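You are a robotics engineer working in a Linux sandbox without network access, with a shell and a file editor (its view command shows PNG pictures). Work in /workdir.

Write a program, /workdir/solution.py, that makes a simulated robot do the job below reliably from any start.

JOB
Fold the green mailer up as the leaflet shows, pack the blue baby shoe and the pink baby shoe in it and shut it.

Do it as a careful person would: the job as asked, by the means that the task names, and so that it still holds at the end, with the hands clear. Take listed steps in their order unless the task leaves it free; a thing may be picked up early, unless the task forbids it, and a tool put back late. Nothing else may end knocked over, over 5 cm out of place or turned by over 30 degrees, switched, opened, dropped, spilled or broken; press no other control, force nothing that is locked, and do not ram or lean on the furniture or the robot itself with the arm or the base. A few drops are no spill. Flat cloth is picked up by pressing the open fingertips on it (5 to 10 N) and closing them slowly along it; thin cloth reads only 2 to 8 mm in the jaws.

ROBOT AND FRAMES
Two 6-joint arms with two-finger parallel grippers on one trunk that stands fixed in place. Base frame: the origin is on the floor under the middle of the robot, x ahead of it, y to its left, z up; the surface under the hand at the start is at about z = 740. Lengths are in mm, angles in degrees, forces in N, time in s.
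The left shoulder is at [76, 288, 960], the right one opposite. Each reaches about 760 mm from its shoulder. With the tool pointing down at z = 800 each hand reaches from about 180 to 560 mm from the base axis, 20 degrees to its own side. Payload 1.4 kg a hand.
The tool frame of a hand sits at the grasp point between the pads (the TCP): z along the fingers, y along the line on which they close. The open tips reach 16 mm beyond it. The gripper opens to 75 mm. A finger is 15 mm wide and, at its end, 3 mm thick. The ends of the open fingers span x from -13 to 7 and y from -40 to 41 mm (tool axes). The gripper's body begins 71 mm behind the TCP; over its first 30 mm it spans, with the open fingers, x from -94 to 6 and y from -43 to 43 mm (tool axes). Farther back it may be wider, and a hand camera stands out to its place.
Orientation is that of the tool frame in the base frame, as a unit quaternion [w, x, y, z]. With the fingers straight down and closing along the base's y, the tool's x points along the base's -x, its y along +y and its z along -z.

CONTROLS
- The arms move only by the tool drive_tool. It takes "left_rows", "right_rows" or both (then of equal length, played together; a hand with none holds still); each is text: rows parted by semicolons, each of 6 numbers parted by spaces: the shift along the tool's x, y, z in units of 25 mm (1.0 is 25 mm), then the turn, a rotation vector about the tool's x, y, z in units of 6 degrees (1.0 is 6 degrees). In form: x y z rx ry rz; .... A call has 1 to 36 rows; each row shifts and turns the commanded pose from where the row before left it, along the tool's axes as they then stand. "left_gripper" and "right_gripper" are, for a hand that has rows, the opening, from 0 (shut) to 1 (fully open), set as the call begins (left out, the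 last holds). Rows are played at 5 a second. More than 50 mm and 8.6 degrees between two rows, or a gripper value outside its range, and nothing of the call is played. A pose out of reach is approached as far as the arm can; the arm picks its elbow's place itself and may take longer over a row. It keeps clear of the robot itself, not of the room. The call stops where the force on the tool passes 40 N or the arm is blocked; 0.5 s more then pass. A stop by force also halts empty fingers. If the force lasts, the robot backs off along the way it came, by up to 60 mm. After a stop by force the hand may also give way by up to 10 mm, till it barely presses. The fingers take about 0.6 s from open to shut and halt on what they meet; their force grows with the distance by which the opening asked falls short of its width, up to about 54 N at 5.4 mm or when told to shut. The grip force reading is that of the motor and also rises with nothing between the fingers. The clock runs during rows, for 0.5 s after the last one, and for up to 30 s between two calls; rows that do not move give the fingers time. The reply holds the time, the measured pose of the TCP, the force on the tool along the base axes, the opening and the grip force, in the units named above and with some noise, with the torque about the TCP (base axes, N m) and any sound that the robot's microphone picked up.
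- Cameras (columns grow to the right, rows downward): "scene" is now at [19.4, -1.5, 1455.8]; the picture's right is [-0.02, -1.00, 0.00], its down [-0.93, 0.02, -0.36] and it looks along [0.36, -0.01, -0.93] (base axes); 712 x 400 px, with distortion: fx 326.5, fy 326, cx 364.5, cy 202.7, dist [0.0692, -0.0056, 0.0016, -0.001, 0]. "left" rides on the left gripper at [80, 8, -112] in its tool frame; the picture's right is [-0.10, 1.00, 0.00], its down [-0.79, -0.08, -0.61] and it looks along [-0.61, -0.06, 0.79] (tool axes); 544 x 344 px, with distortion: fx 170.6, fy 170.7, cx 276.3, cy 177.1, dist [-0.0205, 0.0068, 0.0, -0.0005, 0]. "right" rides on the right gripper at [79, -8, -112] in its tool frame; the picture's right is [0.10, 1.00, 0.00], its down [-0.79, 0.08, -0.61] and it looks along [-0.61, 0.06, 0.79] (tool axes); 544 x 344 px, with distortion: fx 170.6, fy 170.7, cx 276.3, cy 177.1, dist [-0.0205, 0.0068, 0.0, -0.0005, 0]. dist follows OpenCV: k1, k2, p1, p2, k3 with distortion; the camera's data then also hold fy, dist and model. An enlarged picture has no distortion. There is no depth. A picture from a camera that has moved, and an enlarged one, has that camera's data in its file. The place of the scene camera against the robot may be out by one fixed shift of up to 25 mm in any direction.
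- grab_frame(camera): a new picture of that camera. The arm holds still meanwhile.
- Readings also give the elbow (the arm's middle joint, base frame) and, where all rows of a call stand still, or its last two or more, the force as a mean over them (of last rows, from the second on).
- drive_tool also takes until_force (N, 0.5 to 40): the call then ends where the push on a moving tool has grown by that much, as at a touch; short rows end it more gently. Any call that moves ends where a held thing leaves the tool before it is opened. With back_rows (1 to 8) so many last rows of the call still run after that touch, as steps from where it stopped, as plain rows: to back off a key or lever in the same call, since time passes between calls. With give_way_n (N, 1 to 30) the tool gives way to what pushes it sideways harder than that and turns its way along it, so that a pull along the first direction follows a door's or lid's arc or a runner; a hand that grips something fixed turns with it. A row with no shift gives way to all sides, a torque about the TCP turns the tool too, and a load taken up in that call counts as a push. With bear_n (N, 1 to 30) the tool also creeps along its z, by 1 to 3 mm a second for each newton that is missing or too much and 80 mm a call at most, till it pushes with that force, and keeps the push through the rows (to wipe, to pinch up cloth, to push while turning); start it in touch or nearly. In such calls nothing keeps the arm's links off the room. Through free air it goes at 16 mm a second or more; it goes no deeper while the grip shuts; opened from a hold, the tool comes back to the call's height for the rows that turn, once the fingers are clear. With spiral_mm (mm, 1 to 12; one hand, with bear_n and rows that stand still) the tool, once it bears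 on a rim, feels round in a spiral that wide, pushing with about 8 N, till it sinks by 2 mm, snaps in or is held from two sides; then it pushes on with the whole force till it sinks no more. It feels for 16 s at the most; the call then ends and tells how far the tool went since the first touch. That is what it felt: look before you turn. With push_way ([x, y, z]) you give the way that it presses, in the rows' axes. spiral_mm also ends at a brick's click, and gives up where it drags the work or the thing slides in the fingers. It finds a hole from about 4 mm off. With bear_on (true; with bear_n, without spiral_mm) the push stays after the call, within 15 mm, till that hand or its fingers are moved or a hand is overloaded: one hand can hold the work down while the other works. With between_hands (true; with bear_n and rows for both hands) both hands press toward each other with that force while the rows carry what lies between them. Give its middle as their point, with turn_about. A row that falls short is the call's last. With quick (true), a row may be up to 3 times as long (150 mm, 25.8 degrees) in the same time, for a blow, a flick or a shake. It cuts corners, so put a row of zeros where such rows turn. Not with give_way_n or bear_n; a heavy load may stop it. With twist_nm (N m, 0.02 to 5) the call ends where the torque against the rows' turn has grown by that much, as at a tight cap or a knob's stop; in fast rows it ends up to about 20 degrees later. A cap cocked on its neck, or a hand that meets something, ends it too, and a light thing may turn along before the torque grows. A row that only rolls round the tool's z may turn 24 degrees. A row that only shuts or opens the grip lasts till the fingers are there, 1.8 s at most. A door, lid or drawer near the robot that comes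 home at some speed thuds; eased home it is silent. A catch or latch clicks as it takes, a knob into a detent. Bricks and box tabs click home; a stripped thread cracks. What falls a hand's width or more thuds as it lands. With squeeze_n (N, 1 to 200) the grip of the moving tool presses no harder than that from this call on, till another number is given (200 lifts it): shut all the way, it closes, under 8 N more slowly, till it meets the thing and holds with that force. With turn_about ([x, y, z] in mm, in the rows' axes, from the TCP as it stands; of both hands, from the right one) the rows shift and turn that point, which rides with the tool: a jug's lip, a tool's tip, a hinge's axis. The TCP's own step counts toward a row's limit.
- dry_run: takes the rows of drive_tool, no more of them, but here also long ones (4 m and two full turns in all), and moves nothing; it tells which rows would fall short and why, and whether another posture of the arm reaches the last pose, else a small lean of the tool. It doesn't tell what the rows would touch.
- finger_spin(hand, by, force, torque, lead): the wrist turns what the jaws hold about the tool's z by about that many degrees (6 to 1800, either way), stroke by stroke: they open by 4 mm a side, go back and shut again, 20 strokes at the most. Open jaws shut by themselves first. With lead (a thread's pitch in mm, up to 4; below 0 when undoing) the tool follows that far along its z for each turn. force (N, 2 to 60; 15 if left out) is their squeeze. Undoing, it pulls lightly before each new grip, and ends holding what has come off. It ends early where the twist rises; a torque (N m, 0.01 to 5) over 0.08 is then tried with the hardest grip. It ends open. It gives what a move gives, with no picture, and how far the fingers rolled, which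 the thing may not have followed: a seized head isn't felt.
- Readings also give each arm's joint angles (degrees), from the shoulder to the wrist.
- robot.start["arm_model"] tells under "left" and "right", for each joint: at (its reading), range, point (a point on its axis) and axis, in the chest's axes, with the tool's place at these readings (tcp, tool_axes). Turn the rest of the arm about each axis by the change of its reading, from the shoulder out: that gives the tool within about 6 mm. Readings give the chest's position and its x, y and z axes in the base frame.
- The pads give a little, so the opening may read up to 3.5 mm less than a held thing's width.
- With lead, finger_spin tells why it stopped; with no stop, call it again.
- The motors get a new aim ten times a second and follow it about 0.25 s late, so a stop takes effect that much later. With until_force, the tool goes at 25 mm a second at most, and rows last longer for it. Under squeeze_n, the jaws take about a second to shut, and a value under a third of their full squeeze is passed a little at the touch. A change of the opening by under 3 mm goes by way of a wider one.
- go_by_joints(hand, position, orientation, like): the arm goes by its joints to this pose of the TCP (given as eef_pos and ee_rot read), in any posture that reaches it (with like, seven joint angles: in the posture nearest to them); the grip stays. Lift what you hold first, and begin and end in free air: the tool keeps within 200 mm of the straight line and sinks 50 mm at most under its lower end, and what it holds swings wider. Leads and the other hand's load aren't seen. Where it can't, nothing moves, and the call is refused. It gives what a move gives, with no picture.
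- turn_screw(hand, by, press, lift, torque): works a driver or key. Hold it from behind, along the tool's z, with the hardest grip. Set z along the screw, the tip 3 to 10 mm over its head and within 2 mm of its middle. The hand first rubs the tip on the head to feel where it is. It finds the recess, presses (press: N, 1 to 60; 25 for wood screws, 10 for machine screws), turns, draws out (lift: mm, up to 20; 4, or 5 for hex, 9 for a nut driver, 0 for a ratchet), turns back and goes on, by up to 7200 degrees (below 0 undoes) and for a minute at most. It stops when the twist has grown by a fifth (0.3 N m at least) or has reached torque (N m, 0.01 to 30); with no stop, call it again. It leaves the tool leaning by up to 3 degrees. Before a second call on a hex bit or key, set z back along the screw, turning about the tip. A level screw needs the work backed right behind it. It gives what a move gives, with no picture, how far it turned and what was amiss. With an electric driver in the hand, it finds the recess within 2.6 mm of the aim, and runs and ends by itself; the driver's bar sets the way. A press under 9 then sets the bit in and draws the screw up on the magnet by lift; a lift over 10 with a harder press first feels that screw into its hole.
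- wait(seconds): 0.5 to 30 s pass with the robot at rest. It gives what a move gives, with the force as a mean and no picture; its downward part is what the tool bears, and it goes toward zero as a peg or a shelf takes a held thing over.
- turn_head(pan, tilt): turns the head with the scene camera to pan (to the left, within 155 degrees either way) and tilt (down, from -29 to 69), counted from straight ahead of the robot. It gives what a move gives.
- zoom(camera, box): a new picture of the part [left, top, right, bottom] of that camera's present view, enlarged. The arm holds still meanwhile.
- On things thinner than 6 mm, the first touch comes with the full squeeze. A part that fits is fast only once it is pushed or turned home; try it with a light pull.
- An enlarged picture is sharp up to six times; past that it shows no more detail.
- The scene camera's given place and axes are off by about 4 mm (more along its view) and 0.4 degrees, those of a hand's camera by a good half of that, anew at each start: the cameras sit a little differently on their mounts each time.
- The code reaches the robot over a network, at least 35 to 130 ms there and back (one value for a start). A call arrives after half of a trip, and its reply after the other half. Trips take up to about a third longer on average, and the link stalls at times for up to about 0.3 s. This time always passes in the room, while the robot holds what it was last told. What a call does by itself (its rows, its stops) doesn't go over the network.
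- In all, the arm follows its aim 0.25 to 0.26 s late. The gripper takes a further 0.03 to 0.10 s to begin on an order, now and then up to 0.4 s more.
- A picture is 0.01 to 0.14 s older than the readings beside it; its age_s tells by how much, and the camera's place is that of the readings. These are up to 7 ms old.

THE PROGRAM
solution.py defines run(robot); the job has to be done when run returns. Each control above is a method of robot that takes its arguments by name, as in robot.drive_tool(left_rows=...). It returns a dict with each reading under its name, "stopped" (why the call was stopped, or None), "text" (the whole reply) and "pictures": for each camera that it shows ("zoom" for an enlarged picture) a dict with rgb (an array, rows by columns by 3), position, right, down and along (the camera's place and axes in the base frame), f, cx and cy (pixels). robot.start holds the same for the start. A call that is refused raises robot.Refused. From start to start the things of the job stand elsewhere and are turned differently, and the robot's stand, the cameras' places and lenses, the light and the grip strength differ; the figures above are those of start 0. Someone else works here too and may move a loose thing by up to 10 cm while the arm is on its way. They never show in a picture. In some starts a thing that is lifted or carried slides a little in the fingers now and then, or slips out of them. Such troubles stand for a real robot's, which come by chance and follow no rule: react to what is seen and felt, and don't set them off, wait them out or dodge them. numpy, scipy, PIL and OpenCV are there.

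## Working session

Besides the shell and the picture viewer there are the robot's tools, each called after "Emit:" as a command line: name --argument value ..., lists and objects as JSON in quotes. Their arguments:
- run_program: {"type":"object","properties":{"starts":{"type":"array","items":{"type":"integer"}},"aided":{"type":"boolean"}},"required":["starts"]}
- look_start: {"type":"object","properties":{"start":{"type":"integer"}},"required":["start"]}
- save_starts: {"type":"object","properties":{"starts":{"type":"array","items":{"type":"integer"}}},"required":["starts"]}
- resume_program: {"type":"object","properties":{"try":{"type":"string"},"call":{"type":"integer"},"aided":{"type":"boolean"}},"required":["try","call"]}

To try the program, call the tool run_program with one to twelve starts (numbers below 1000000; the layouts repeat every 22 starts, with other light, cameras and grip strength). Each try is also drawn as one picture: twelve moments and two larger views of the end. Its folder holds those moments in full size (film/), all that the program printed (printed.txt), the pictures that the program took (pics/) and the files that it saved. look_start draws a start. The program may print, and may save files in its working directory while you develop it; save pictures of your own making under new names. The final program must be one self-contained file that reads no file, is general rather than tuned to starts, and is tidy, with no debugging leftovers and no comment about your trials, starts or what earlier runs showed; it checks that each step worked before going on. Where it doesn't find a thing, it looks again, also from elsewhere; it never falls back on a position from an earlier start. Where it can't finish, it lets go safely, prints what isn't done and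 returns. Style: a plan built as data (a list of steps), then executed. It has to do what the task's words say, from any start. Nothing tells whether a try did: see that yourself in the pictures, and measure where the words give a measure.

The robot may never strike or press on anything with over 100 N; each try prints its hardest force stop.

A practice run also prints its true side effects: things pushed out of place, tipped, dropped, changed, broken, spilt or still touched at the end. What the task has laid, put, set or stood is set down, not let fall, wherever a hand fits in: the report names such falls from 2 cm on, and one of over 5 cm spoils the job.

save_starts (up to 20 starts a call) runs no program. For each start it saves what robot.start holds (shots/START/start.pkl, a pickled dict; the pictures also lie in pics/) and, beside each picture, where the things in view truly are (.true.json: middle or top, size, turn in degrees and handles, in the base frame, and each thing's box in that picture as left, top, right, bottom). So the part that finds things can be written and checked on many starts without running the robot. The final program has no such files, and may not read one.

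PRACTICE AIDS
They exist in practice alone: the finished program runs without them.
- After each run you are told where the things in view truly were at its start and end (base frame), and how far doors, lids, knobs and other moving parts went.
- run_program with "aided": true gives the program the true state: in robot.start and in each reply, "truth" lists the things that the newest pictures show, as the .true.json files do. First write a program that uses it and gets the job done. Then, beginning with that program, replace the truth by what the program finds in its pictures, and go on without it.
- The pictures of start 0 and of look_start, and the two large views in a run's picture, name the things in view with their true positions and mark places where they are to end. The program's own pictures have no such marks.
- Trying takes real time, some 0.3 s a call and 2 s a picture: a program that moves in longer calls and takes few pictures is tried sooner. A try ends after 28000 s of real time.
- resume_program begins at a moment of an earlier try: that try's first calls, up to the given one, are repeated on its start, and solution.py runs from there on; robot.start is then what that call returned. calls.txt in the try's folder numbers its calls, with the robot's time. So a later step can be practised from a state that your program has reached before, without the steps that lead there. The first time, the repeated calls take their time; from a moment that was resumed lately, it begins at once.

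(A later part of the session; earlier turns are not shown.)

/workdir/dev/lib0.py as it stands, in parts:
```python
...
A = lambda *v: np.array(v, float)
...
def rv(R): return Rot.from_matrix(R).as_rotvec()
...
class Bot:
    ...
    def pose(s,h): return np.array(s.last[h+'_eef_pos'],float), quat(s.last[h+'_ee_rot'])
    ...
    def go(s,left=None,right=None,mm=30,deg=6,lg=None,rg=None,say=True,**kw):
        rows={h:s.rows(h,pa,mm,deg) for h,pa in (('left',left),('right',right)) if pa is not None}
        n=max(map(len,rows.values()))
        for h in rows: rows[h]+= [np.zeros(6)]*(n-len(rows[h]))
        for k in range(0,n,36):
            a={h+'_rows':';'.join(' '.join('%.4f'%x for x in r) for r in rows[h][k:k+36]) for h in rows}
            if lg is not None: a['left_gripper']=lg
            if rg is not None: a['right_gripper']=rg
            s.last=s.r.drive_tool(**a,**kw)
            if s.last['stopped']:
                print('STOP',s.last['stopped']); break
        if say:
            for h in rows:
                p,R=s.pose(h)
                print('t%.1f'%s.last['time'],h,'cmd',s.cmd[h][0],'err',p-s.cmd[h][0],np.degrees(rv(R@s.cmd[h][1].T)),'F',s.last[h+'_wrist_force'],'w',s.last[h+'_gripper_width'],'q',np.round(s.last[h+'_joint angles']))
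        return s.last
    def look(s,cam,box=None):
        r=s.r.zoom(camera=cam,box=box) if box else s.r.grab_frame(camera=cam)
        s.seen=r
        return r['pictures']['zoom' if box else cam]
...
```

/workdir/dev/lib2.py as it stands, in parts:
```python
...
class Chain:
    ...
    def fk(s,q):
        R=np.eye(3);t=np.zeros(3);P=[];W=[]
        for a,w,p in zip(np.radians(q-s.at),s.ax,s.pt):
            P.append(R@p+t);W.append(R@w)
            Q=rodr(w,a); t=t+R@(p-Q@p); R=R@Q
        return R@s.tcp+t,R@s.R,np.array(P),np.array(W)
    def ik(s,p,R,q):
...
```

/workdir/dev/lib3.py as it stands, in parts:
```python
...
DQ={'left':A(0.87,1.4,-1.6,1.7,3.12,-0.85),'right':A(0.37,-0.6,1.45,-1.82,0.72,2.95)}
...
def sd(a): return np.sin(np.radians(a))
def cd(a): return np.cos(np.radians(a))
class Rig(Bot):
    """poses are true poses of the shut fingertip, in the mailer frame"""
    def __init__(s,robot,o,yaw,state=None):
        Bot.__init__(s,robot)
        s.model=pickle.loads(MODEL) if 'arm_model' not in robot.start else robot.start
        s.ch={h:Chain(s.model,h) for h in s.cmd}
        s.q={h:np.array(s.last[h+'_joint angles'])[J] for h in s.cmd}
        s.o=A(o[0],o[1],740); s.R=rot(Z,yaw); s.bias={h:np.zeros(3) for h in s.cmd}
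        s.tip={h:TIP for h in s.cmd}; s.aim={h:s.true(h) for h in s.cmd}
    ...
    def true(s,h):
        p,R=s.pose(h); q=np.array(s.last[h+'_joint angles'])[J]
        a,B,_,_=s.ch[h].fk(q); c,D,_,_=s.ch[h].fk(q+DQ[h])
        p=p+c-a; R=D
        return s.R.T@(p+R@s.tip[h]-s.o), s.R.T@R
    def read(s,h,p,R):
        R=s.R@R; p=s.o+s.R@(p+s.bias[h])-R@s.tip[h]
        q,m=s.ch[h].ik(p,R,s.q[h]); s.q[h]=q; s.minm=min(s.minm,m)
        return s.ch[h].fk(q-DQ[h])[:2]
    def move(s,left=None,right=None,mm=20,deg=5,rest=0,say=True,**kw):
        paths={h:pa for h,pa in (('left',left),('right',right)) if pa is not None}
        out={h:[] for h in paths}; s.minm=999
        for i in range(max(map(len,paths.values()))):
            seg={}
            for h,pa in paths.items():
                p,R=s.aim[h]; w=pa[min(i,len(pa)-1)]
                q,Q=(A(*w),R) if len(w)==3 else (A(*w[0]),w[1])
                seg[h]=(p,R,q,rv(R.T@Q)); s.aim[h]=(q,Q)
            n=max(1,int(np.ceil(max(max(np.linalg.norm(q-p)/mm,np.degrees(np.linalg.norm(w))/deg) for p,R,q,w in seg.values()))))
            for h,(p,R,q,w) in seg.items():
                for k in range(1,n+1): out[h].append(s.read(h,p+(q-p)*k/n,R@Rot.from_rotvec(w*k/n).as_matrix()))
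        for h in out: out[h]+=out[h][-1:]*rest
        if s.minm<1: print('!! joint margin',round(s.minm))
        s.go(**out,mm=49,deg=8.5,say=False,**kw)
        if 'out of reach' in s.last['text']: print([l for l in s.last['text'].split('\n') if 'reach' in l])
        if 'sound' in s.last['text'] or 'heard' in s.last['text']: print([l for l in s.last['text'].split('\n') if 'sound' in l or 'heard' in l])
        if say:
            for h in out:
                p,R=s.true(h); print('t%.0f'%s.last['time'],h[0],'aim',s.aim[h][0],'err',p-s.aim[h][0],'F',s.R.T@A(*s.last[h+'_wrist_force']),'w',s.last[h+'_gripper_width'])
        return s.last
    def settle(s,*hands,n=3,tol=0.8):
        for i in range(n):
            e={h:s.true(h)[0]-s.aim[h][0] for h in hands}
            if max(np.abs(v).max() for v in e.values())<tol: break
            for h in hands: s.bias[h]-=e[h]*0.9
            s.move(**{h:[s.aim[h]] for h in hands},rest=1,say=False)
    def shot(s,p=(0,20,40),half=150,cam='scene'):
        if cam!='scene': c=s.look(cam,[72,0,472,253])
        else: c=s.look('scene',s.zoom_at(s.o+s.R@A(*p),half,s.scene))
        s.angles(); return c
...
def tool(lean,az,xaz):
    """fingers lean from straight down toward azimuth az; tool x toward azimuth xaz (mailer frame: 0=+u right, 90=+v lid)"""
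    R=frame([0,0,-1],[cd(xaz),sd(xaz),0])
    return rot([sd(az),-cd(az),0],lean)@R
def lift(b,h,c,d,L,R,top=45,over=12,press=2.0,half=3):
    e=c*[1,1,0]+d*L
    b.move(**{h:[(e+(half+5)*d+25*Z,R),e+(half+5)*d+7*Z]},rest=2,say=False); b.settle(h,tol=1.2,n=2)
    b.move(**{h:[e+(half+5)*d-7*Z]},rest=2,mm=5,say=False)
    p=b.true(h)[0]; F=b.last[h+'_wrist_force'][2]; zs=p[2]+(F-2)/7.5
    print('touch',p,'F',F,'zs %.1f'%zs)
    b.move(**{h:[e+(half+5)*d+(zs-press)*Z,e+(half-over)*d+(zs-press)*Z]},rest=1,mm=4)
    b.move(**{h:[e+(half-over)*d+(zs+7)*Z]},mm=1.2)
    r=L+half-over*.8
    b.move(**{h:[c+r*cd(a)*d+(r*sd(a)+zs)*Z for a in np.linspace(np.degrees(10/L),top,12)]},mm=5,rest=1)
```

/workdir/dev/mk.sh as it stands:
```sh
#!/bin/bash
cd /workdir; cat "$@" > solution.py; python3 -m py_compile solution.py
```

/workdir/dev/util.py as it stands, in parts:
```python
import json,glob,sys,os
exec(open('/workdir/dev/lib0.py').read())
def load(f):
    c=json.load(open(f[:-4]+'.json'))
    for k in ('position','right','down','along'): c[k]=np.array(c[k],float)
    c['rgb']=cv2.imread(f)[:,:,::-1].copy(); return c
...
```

Emit:
run_program --starts '[12]'

```text
start 12: the program ran to its end; ended at 18 s after 21 calls; force stops 1, the hardest at 40 N; side effects: none; picture: runs/013_start12/film.png
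truly, at the start (base frame, mm): green mailer middle [386.0, -37.0, 741.0], turned -80.0 degrees; blue baby shoe middle [400.0, 349.0, 768.0], turned -22.0 degrees; green mailer inside top [390.0, -37.0, 743.0], turned -80.0 degrees; pink baby shoe middle [468.0, -381.0, 768.0], turned -26.0 degrees; green mailer right front ear middle [309.0, -167.0, 741.0], turned to -0.0 degrees (shut 90.0, open 0.0); green mailer left wall top middle [356.0, 125.0, 741.0], turned to 0.0 degrees (shut 90.0, open 0.0); green mailer left inner wall middle [349.0, 163.0, 741.0], turned to 0.0 degrees (shut 90.0, open 0.0); green mailer left outer wall middle [363.0, 86.0, 741.0], turned to -0.0 degrees (shut 90.0, open 0.0); green mailer left front ear middle [268.0, 57.0, 741.0], turned to -0.0 degrees (shut 90.0, open 0.0); green mailer front wall middle [288.0, -55.0, 741.0], turned to 0.0 degrees (shut 90.0, open 0.0); green mailer right outer wall middle [409.0, -160.0, 741.0], turned to 0.0 degrees (shut 90.0, open 0.0); green mailer right wall top middle [416.0, -199.0, 741.0], turned to 0.0 degrees (shut 90.0, open 0.0); green mailer right inner wall middle [423.0, -238.0, 741.0], turned to 0.0 degrees (shut 90.0, open 0.0); green mailer left back ear middle [463.0, 93.0, 741.0], turned to 0.0 degrees (shut 90.0, open 0.0); green mailer right back ear middle [504.0, -131.0, 741.0], turned to 0.0 degrees (shut 90.0, open 0.0); green mailer back wall middle [485.0, -19.0, 741.0], turned to -0.0 degrees (shut 90.0, open 0.0)
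truly, at the end (base frame, mm): green mailer middle [371.0, -41.0, 741.0], turned -79.0 degrees; blue baby shoe middle [400.0, 349.0, 768.0], turned -22.0 degrees; green mailer inside top [375.0, -41.0, 743.0], turned -79.0 degrees; pink baby shoe middle [468.0, -381.0, 768.0], turned -26.0 degrees; green mailer left back ear middle [446.0, 90.0, 742.0], turned to 0.1 degrees (shut 90.0, open 0.0); green mailer left outer wall middle [346.0, 81.0, 741.0], turned to -0.0 degrees (shut 90.0, open 0.0); green mailer back wall middle [470.0, -21.0, 741.0], turned to -0.0 degrees (shut 90.0, open 0.0); green mailer left wall top middle [338.0, 120.0, 742.0], turned to 0.2 degrees (shut 90.0, open 0.0); green mailer left lid wing middle [546.0, 101.0, 742.0], turned to 0.0 degrees (shut 90.0, open 0.0); green mailer left inner wall middle [331.0, 159.0, 742.0], turned to 0.0 degrees (shut 90.0, open 0.0); green mailer right inner wall middle [412.0, -242.0, 742.0], turned to 0.0 degrees (shut 90.0, open 0.0); green mailer right wall top middle [404.0, -203.0, 742.0], turned to 0.0 degrees (shut 90.0, open 0.0); green mailer lid middle [567.0, -2.0, 741.0], turned to 0.0 degrees (shut 90.0, open 0.0); green mailer right outer wall middle [396.0, -164.0, 742.0], turned to 0.0 degrees (shut 90.0, open 0.0); green mailer left front ear middle [251.0, 50.0, 742.0], turned to 0.0 degrees (shut 90.0, open 0.0); green mailer right front ear middle [296.0, -173.0, 742.0], turned to 0.0 degrees (shut 90.0, open 0.0)
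truly, parts that move: green mailer right front ear turns from 90 (shut) to 0 (open) degrees: -0 at the start, -0 to -0 on the way, 0 at the end; green mailer left wall top turns from 90 (shut) to 0 (open) degrees: 0 at the start, 0 to 0.2 on the way, 0.2 at the end; green mailer left inner wall turns from 90 (shut) to 0 (open) degrees: 0 at the start, 0 to 0 on the way, 0 at the end; green mailer left outer wall turns from 90 (shut) to 0 (open) degrees: -0 at the start, -0 to -0 on the way, -0 at the end; green mailer left front ear turns from 90 (shut) to 0 (open) degrees: -0 at the start, -0 to -0 on the way, 0 at the end; green mailer front wall turns from 90 (shut) to 0 (open) degrees: 0 at the start, 0 to 0.1 on the way, 0.1 at the end; green mailer right outer wall turns from 90 (shut) to 0 (open) degrees: 0 at the start, 0 to 0 on the way, 0 at the end; green mailer right wall top turns from 90 (shut) to 0 (open) degrees: 0 at the start, 0 to 0 on the way, 0 at the end
STOP stopped in row 5 (right hand): the force on the tool passed its limit at 40 N (the readings are from after the stop); the commanded pose is now the measured one
kp [22.9   0.54 12.79 -0.51 11.48  3.32] corr [ 0.21  0.02  0.32 -0.24  0.45  0.45]
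free [[-0.21  0.72  0.29 -0.12  0.18 -0.09]
 [ 0.31  0.71  0.35 -0.09 -0.15  0.07]] [[ 0.11 -1.03 -0.95  3.38 -0.   -0.65]
 [-0.27 -1.39 -0.8   3.76  0.24  0.42]]
0 [(180, 170, True), (90, 200, True), (-90, 390, False), (135, 190, True)]
15 [(180, 270, True), (90, 220, True), (-90, 400, False), (135, 210, True)]
30 [(180, 310, True), (90, 240, True), (-90, 400, False), (135, 280, True)]
left hand would fall short: row 13, 14, 15, 16, 17, 18, 19, 20, 21, 22, 23, 24, 25, 26, 27, 28, 29 (row 13: the arm would meet the robot's body; short by 10.0 mm and 0.0 degrees; no clear posture reaches the last pose from here) dict_keys(['stopped', 'text', 'left hand would fall short', 'pictures'])
```

```bash
cd /workdir; python3 - <<'E'
s=open('dev/lib3.py').read()
s=s[:s.index('def lift(')]
s=s.replace("        return s.ch[h].fk(q-DQ[h])[:2]","""        _,_,P,W=s.ch[h].fk(q); tau=np.cross(W,p+R@s.tip[h]-P)@(s.R@F)/1000
        return s.ch[h].fk(q-DQ[h]+np.degrees(tau/KP))[:2]""").replace("def read(s,h,p,R):","def read(s,h,p,R,F):")
s=s.replace("TIP=A(","KP=A(80,80,80,10,10,10)\nTIP=A(")
s=s.replace("s.bias={h","s.F={h:np.zeros(3) for h in s.cmd}; s.bias={h")
s=s.replace("""                q,Q=(A(*w),R) if len(w)==3 else (A(*w[0]),w[1])
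                seg[h]=(p,R,q,rv(R.T@Q)); s.aim[h]=(q,Q)
""","""                if np.ndim(w[0])==0: w=(w,)
                q=A(*w[0]); Q=w[1] if len(w)>1 and w[1] is not None else R; G=A(*w[2]) if len(w)>2 else s.F[h]
                seg[h]=(p,R,q,rv(R.T@Q),s.F[h],G); s.aim[h]=(q,Q); s.F[h]=G
""").replace("np.degrees(np.linalg.norm(w))/deg) for p,R,q,w in seg","np.degrees(np.linalg.norm(w))/deg,np.linalg.norm(G-F)/dn) for p,R,q,w,F,G in seg").replace("for h,(p,R,q,w) in seg","for h,(p,R,q,w,F,G) in seg").replace(".as_matrix()))\n        for h in out: out",".as_matrix(),F+(G-F)*k/n))\n        for h in out: out").replace("deg=5,rest=0","deg=5,dn=3,rest=0")
s+='''
def touch(b,h,p,F=8):
    p=A(*p); b.move(**{h:[p+7*Z]},rest=2,say=False); b.settle(h,tol=1.2,n=2)
    b.move(**{h:[p-3*Z,(p-3*Z,None,(0,0,-F+3))]},rest=2,mm=5,say=False)
    q=b.true(h)[0]; f=b.last[h+'_wrist_force'][2]; zs=q[2]+(f-2)/7.5
    print('touch',q,'F',f,'zs %.1f'%zs); return zs
def lift(b,h,c,d,L,R,top=45,push=6,half=3):
    e=c*[1,1,0]+d*L
    b.move(**{h:[(e+(half+5)*d+25*Z,R)]},say=False)
    zs=touch(b,h,e+(half+5)*d)
    b.move(**{h:[(e+half*d+zs*Z,None,-push*d-3*Z),(e+half*d+zs*Z,None,-push*d)]},rest=1,dn=1)
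    b.move(**{h:[(c*[1,1,0]+L*cd(a)*d+half*d+(L*sd(a)+zs)*Z,None,-push*(cd(a)*d+sd(a)*Z)) for a in np.linspace(2,top,16)]},mm=6,rest=1)
'''
open('dev/lib3.py','w').write(s)
s=open('dev/lib0.py').read()
s=s.replace("print('STOP',s.last['stopped']); break","print('STOP',s.last['stopped']); s.cmd.update({h:s.pose(h) for h in rows}); break")
open('dev/lib0.py','w').write(s)
E
cat > dev/e.py <<'E'
def run(robot):
    global KP
    b=Rig(robot,(386,-37),-80); robot.turn_head(pan=0,tilt=60); b.scene=b.look('scene')
    S=[]
    def rec(h):
        q=np.array(b.last[h+'_joint angles'])[J]; qc,_=b.ch[h].ik(*b.cmd[h],q); qr,_=b.ch[h].ik(*b.pose(h),q); p,R,P,W=b.ch[h].fk(q)
        tau=W@A(*b.last[h+'_torque'])+np.cross(W,p-P)@A(*b.last[h+'_wrist_force'])/1000
        S.append((np.radians(qr-qc),tau))
    b.move(right=[((50,40,60),tool(25,150,-70))],left=[((-200,100,40),tool(12,0,-90))],lg=0,rg=0,say=False)
    b.move(right=[(50,40,2.6),((50,40,2.6),None,(0,0,-22))],rest=2); rec('right')
    for du,dv,z in ((0,0,-12),(15,0,-12),(-15,0,-12),(0,15,-12),(0,-15,-12),(0,0,-7)):
        b.move(left=[(-200-du,100-dv,z)],rest=3,say=False); rec('left')
    b.move(left=[(-200,100,30)],say=False)
    e=np.array([s[0] for s in S]); t=np.array([s[1] for s in S])
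    with np.printoptions(precision=2): print('kp',(e*t).sum(0)/(e*e).sum(0),'corr',np.array([np.corrcoef(e[:,j],t[:,j])[0,1] for j in range(6)]))
    KP=np.r_[np.clip((e*t).sum(0)/(e*e).sum(0),[50,50,50,8,8,8],200)]
    h='left'
    for L,c,r in ((59.3,A(-84.2,95,1.3),50),(149.2,A(-87.6,0,1.3),60)):
        d=A(-1,0,0)
        arc=lambda a,r,off=3:c+(r*cd(a)+off*sd(a))*d+(r*sd(a)-off*cd(a))*Z
        lift(b,h,c,d,L,tool(12,0,-90)); b.shot(cam=h)
        b.move(**{h:[(arc(45,L+5),None,(0,0,0)),arc(45,L+25),arc(25,L+25),arc(6,L+15)]},rest=1,say=False); b.shot(cam=h)
        if not any(t.get('now',0)>5 for t in b.seen['truth']): return
        a0=10
        b.move(**{h:[(arc(6,L+15),tool(55 if L>100 else 30,0,-90))]},say=False)
        for a1 in (70,100,130):
            b.move(**{h:[arc(a,r) for a in range(a0,a1+1,10)]},rest=1,mm=10); b.shot(cam=h)
            b.move(**{h:[arc(a,r+10) for a in range(a1-30,a0-1,-15)]},rest=1,say=False); b.shot(cam=h)
        robot.wait(seconds=5); b.shot(cam=h)
        b.move(**{h:[(-200,c[1],40)]},say=False)
E
dev/mk.sh dev/lib0.py dev/lib2.py dev/lib3.py dev/e.py
```

```text
(no output)
```

Emit:
run_program --starts '[12]' --aided true

```text
start 12: the program ran to its end; ended at 34 s after 21 calls; force stops 1, the hardest at 55 N; side effects: shoe mailer is still touched; picture: runs/014_start12/film.png
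truly, at the start (base frame, mm): green mailer middle [386.0, -37.0, 741.0], turned -80.0 degrees; blue baby shoe middle [400.0, 349.0, 768.0], turned -22.0 degrees; green mailer inside top [390.0, -37.0, 743.0], turned -80.0 degrees; pink baby shoe middle [468.0, -381.0, 768.0], turned -26.0 degrees; green mailer right front ear middle [309.0, -167.0, 741.0], turned to -0.0 degrees (shut 90.0, open 0.0); green mailer left wall top middle [356.0, 125.0, 741.0], turned to 0.0 degrees (shut 90.0, open 0.0); green mailer left inner wall middle [349.0, 163.0, 741.0], turned to 0.0 degrees (shut 90.0, open 0.0); green mailer left outer wall middle [363.0, 86.0, 741.0], turned to -0.0 degrees (shut 90.0, open 0.0); green mailer left front ear middle [268.0, 57.0, 741.0], turned to -0.0 degrees (shut 90.0, open 0.0); green mailer front wall middle [288.0, -55.0, 741.0], turned to 0.0 degrees (shut 90.0, open 0.0); green mailer right outer wall middle [409.0, -160.0, 741.0], turned to 0.0 degrees (shut 90.0, open 0.0); green mailer right wall top middle [416.0, -199.0, 741.0], turned to 0.0 degrees (shut 90.0, open 0.0); green mailer right inner wall middle [423.0, -238.0, 741.0], turned to 0.0 degrees (shut 90.0, open 0.0); green mailer left back ear middle [463.0, 93.0, 741.0], turned to 0.0 degrees (shut 90.0, open 0.0); green mailer right back ear middle [504.0, -131.0, 741.0], turned to 0.0 degrees (shut 90.0, open 0.0); green mailer back wall middle [485.0, -19.0, 741.0], turned to -0.0 degrees (shut 90.0, open 0.0)
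truly, at the end (base frame, mm): green mailer middle [387.0, -41.0, 741.0], turned -83.0 degrees; blue baby shoe middle [400.0, 349.0, 768.0], turned -22.0 degrees; green mailer inside top [391.0, -41.0, 743.0], turned -83.0 degrees; pink baby shoe middle [468.0, -381.0, 768.0], turned -26.0 degrees; green mailer left back ear middle [471.0, 84.0, 742.0], turned to 0.9 degrees (shut 90.0, open 0.0); green mailer right outer wall middle [403.0, -165.0, 742.0], turned to 0.0 degrees (shut 90.0, open 0.0); green mailer right back ear middle [500.0, -141.0, 742.0], turned to 0.1 degrees (shut 90.0, open 0.0); green mailer left wall top middle [366.0, 122.0, 742.0], turned to -0.0 degrees (shut 90.0, open 0.0); green mailer back wall middle [487.0, -28.0, 741.0], turned to 0.0 degrees (shut 90.0, open 0.0); green mailer left inner wall middle [361.0, 161.0, 742.0], turned to -0.0 degrees (shut 90.0, open 0.0); green mailer left outer wall middle [371.0, 83.0, 742.0], turned to 0.0 degrees (shut 90.0, open 0.0); green mailer right wall top middle [408.0, -205.0, 742.0], turned to 0.0 degrees (shut 90.0, open 0.0); green mailer left lid wing middle [572.0, 88.0, 742.0], turned to 0.0 degrees (shut 90.0, open 0.0); green mailer right front ear middle [303.0, -167.0, 742.0], turned to 0.0 degrees (shut 90.0, open 0.0); green mailer front wall middle [288.0, -54.0, 742.0], turned to 0.1 degrees (shut 90.0, open 0.0); green mailer right inner wall middle [413.0, -244.0, 742.0], turned to 0.0 degrees (shut 90.0, open 0.0)
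truly, parts that move: green mailer right front ear turns from 90 (shut) to 0 (open) degrees: -0 at the start, -0 to -0 on the way, 0 at the end; green mailer left wall top turns from 90 (shut) to 0 (open) degrees: 0 at the start, 0 to 0 on the way, -0 at the end; green mailer left inner wall turns from 90 (shut) to 0 (open) degrees: 0 at the start, 0 to 0 on the way, -0 at the end; green mailer left outer wall turns from 90 (shut) to 0 (open) degrees: -0 at the start, -0 to -0 on the way, 0 at the end; green mailer left front ear turns from 90 (shut) to 0 (open) degrees: -0 at the start, -0 to -0 on the way, -0 at the end; green mailer front wall turns from 90 (shut) to 0 (open) degrees: 0 at the start, 0 to 0.1 on the way, 0.1 at the end; green mailer right outer wall turns from 90 (shut) to 0 (open) degrees: 0 at the start, 0 to 0.3 on the way, 0 at the end; green mailer right wall top turns from 90 (shut) to 0 (open) degrees: 0 at the start, 0 to 0 on the way, 0 at the end
STOP stopped in row 9 (right hand): the force on the tool passed its limit at 55 N (the readings are from after the stop); the commanded pose is now the measured one
t8 r aim [50.  40.   2.6] err [ 0.6 -7.9  0.7] F [0.9 3.3 5.8] w 0.0
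kp [235.37 174.31 128.77  16.01  11.7    6.48] corr [0.95 0.25 0.9  0.95 0.89 0.85]
touch [-154.7   93.2   -5.2] F 8.6 zs -4.3
t27 l aim [-146.5   95.    -4.3] err [6.3 3.7 1.3] F [-3.1  3.9  2.5] w 0.1
t32 l aim [-129.1   95.    37.6] err [11.9  3.1 -7.2] F [ 1.9  2.4 -0.9] w 0.1
    lbear=0 ([387.0, -41.0, 741.0], -83.0, 0)
    lbear=0 ([387.0, -41.0, 741.0], -83.0, 0)
```

```bash
cd /workdir; cat > dev/e.py <<'E'
def run(robot):
    b=Rig(robot,(386,-37),-80)
    S=[]
    def rec(h):
        q=np.array(b.last[h+'_joint angles'])[J]; qc,_=b.ch[h].ik(*b.cmd[h],q); qr,_=b.ch[h].ik(*b.pose(h),q); p,R,P,W=b.ch[h].fk(q)
        tau=W@A(*b.last[h+'_torque'])+np.cross(W,p-P)@A(*b.last[h+'_wrist_force'])/1000
        S.append((h,np.radians(qr-qc),tau,b.pose(h)[0]-b.cmd[h][0],b.last[h+'_wrist_force'],q))
    for RR,RL,pr,pl in ((tool(25,150,-70),tool(12,0,-90),(170,120),(-200,110)),(tool(0,150,-20),tool(45,20,-90),(200,-110),(-130,280))):
        b.move(right=[(pr+(40,),RR)],left=[(pl+(40,),RL)],lg=0,rg=0,say=False)
        for du,dv,z in ((0,0,10),(0,0,-3),(0,0,-8),(10,0,-8),(-10,0,-8),(0,10,-8),(0,-10,-8),(0,0,-3),(0,0,30)):
            b.move(left=[(pl[0]-du,pl[1]-dv,z-3)],right=[(pr[0]-du,pr[1]-dv,z)],rest=4,say=False); rec('left'); rec('right')
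    pickle.dump(S,open('kp.pkl','wb'))
E
dev/mk.sh dev/lib0.py dev/lib2.py dev/lib3.py dev/e.py; cat > dev/t1.py <<'E'
import pickle,glob,numpy as np
np.set_printoptions(precision=2,suppress=True,linewidth=200)
S=pickle.load(open(sorted(glob.glob('runs/*/kp.pkl'))[-1],'rb'))
for h in ('left','right'):
  for part in (0,1):
    s=[x for x in S if x[0]==h][9*part:9*part+9]
    e=np.array([x[1] for x in s]); t=np.array([x[2] for x in s])
    print(h,'kp',np.array([np.polyfit(e[:,j],t[:,j],1)[0] for j in range(6)]),'c',np.array([np.polyfit(e[:,j],t[:,j],1)[1] for j in range(6)]),'corr',np.array([np.corrcoef(e[:,j],t[:,j])[0,1] for j in range(6)]))
for x in [x for x in S if x[0]=='right'][:9]: print(np.degrees(x[1]),x[2],x[3],x[4])
E
```

```text
(no output)
```

Emit:
run_program --starts '[12]'

```text
start 12: the program ran to its end; ended at 37 s after 20 calls; force stops 0; side effects: none; picture: runs/015_start12/film.png
truly, at the start (base frame, mm): green mailer middle [386.0, -37.0, 741.0], turned -80.0 degrees; blue baby shoe middle [400.0, 349.0, 768.0], turned -22.0 degrees; green mailer inside top [390.0, -37.0, 743.0], turned -80.0 degrees; pink baby shoe middle [468.0, -381.0, 768.0], turned -26.0 degrees; green mailer right front ear middle [309.0, -167.0, 741.0], turned to -0.0 degrees (shut 90.0, open 0.0); green mailer left wall top middle [356.0, 125.0, 741.0], turned to 0.0 degrees (shut 90.0, open 0.0); green mailer left inner wall middle [349.0, 163.0, 741.0], turned to 0.0 degrees (shut 90.0, open 0.0); green mailer left outer wall middle [363.0, 86.0, 741.0], turned to -0.0 degrees (shut 90.0, open 0.0); green mailer left front ear middle [268.0, 57.0, 741.0], turned to -0.0 degrees (shut 90.0, open 0.0); green mailer front wall middle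 [288.0, -55.0, 741.0], turned to 0.0 degrees (shut 90.0, open 0.0); green mailer right outer wall middle [409.0, -160.0, 741.0], turned to 0.0 degrees (shut 90.0, open 0.0); green mailer right wall top middle [416.0, -199.0, 741.0], turned to 0.0 degrees (shut 90.0, open 0.0); green mailer right inner wall middle [423.0, -238.0, 741.0], turned to 0.0 degrees (shut 90.0, open 0.0); green mailer left back ear middle [463.0, 93.0, 741.0], turned to 0.0 degrees (shut 90.0, open 0.0); green mailer right back ear middle [504.0, -131.0, 741.0], turned to 0.0 degrees (shut 90.0, open 0.0); green mailer back wall middle [485.0, -19.0, 741.0], turned to -0.0 degrees (shut 90.0, open 0.0)
truly, at the end (base frame, mm): green mailer middle [386.0, -37.0, 741.0], turned -80.0 degrees; blue baby shoe middle [400.0, 349.0, 768.0], turned -22.0 degrees; green mailer inside top [390.0, -37.0, 743.0], turned -80.0 degrees; pink baby shoe middle [468.0, -381.0, 768.0], turned -26.0 degrees; green mailer left lid wing middle [564.0, 102.0, 741.0], turned to 0.0 degrees (shut 90.0, open 0.0); green mailer right front ear middle [309.0, -167.0, 741.0], turned to -0.0 degrees (shut 90.0, open 0.0); green mailer right inner wall middle [423.0, -238.0, 741.0], turned to 0.0 degrees (shut 90.0, open 0.0); green mailer right wall top middle [416.0, -199.0, 741.0], turned to 0.0 degrees (shut 90.0, open 0.0); green mailer right outer wall middle [409.0, -160.0, 741.0], turned to 0.0 degrees (shut 90.0, open 0.0); green mailer tuck flap middle [676.0, 16.0, 741.0], turned to -0.0 degrees (shut 90.0, open 0.0); green mailer lid middle [582.0, -1.0, 741.0], turned to -0.0 degrees (shut 90.0, open 0.0); green mailer left back ear middle [463.0, 93.0, 741.0], turned to 0.0 degrees (shut 90.0, open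 0.0); green mailer front wall middle [288.0, -55.0, 741.0], turned to 0.0 degrees (shut 90.0, open 0.0); green mailer back wall middle [485.0, -19.0, 741.0], turned to -0.0 degrees (shut 90.0, open 0.0); green mailer right back ear middle [504.0, -131.0, 741.0], turned to 0.0 degrees (shut 90.0, open 0.0); green mailer right lid wing middle [602.0, -104.0, 741.0], turned to 0.0 degrees (shut 90.0, open 0.0)
truly, parts that move: green mailer right front ear turns from 90 (shut) to 0 (open) degrees: -0 at the start, -0 to -0 on the way, -0 at the end; green mailer left wall top turns from 90 (shut) to 0 (open) degrees: 0 at the start, 0 to 0 on the way, 0 at the end; green mailer left inner wall turns from 90 (shut) to 0 (open) degrees: 0 at the start, 0 to 0 on the way, 0 at the end; green mailer left outer wall turns from 90 (shut) to 0 (open) degrees: -0 at the start, -0 to -0 on the way, -0 at the end; green mailer left front ear turns from 90 (shut) to 0 (open) degrees: -0 at the start, -0 to -0 on the way, -0 at the end; green mailer front wall turns from 90 (shut) to 0 (open) degrees: 0 at the start, 0 to 0 on the way, 0 at the end; green mailer right outer wall turns from 90 (shut) to 0 (open) degrees: 0 at the start, 0 to 0 on the way, 0 at the end; green mailer right wall top turns from 90 (shut) to 0 (open) degrees: 0 at the start, 0 to 0 on the way, 0 at the end
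```

```bash
cd /workdir; python3 dev/t1.py
```

```text
left kp [279.64 134.13  85.15  37.36  13.93   8.21] c [ 0.   -1.81 -0.98 -0.34 -0.04  0.02] corr [0.95 0.39 0.58 0.8  0.75 0.81]
left kp [107.33  56.21 -17.9   30.09   8.49   1.27] c [-0.56 -1.83 -1.13 -0.3  -0.06  0.07] corr [ 0.39  0.42 -0.23  0.81  0.28  0.15]
right kp [156.   203.74 241.39  28.24  11.32  12.17] c [-0.23 -0.87 -1.57 -0.06  0.02  0.02] corr [0.71 0.62 0.75 0.79 0.72 0.73]
right kp [205.26 296.19 189.69  18.35  17.94   6.89] c [ 0.57 -0.92 -1.55 -0.1   0.12  0.03] corr [0.87 0.69 0.89 0.85 0.91 0.77]
[ 0.13 -0.51  0.6  -0.03  0.42  0.42] [ 0.01 -0.21  0.12  0.24  0.    0.07] [-1.86 -0.04  1.36] [-0.9, -0.1, 0.9]
[ 0.22 -0.64  0.35  0.59  0.35  0.36] [-0.52 -1.67 -0.58  0.27  0.    0.09] [-2.62  0.76  3.45] [-0.9, -1.2, 4.2]
[ 0.02 -0.94  0.11  1.3  -0.59  0.3 ] [-0.16 -3.33 -0.62  1.04 -0.34  0.2 ] [-3.01  1.66  7.58] [-4.3, -1.3, 9.3]
[-0.48 -0.94 -0.02  1.67  0.31 -0.53] [-2.64 -6.78 -3.07  0.31  0.22 -0.08] [-1.94 -5.58  7.11] [-0.8, -6.0, 15.5]
[-0.   -0.64  0.05  1.01 -2.35  1.31] [ 0.93 -2.85 -0.45  0.96 -0.75  0.33] [-3.72  6.99  7.26] [-4.3, 1.2, 8.1]
[-0.38 -0.6  -0.21 -0.61 -1.91  0.2 ] [-1.4  -5.13 -3.32 -0.76 -0.1  -0.02] [5.61 3.   7.39] [3.0, -2.3, 10.0]
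[-0.37 -0.88  0.18  3.29 -1.51  0.14] [-0.63 -2.91  0.1   1.66 -0.22  0.21] [-11.44  -0.18   7.78] [-6.3, -2.8, 9.4]
[-0.31 -0.21 -0.16  1.02 -1.45  0.2 ] [-0.6  -3.51 -2.17 -0.38 -0.16  0.06] [-2.71  1.26  3.55] [1.9, -0.8, 7.0]
[ 0.04  0.28  0.16 -0.45 -0.54  0.3 ] [-0.17  0.5   0.23 -0.05  0.11 -0.07] [-0.36  1.98 -2.37] [0.1, -0.4, -1.2]
```

```bash
cd /workdir; ls; ls dev; wc -l dev/*.py
```

```text
__pycache__
dev
pics
runs
shots
solution.py
start0
e.py
geo.py
last.sh
lib0.py
lib1.py
lib2.py
lib3.py
mk.sh
mont.py
t1.py
t2.py
util.py
   12 dev/e.py
   23 dev/geo.py
   57 dev/lib0.py
   51 dev/lib1.py
   24 dev/lib2.py
   79 dev/lib3.py
   12 dev/mont.py
    9 dev/t1.py
    9 dev/t2.py
   13 dev/util.py
  289 total
```

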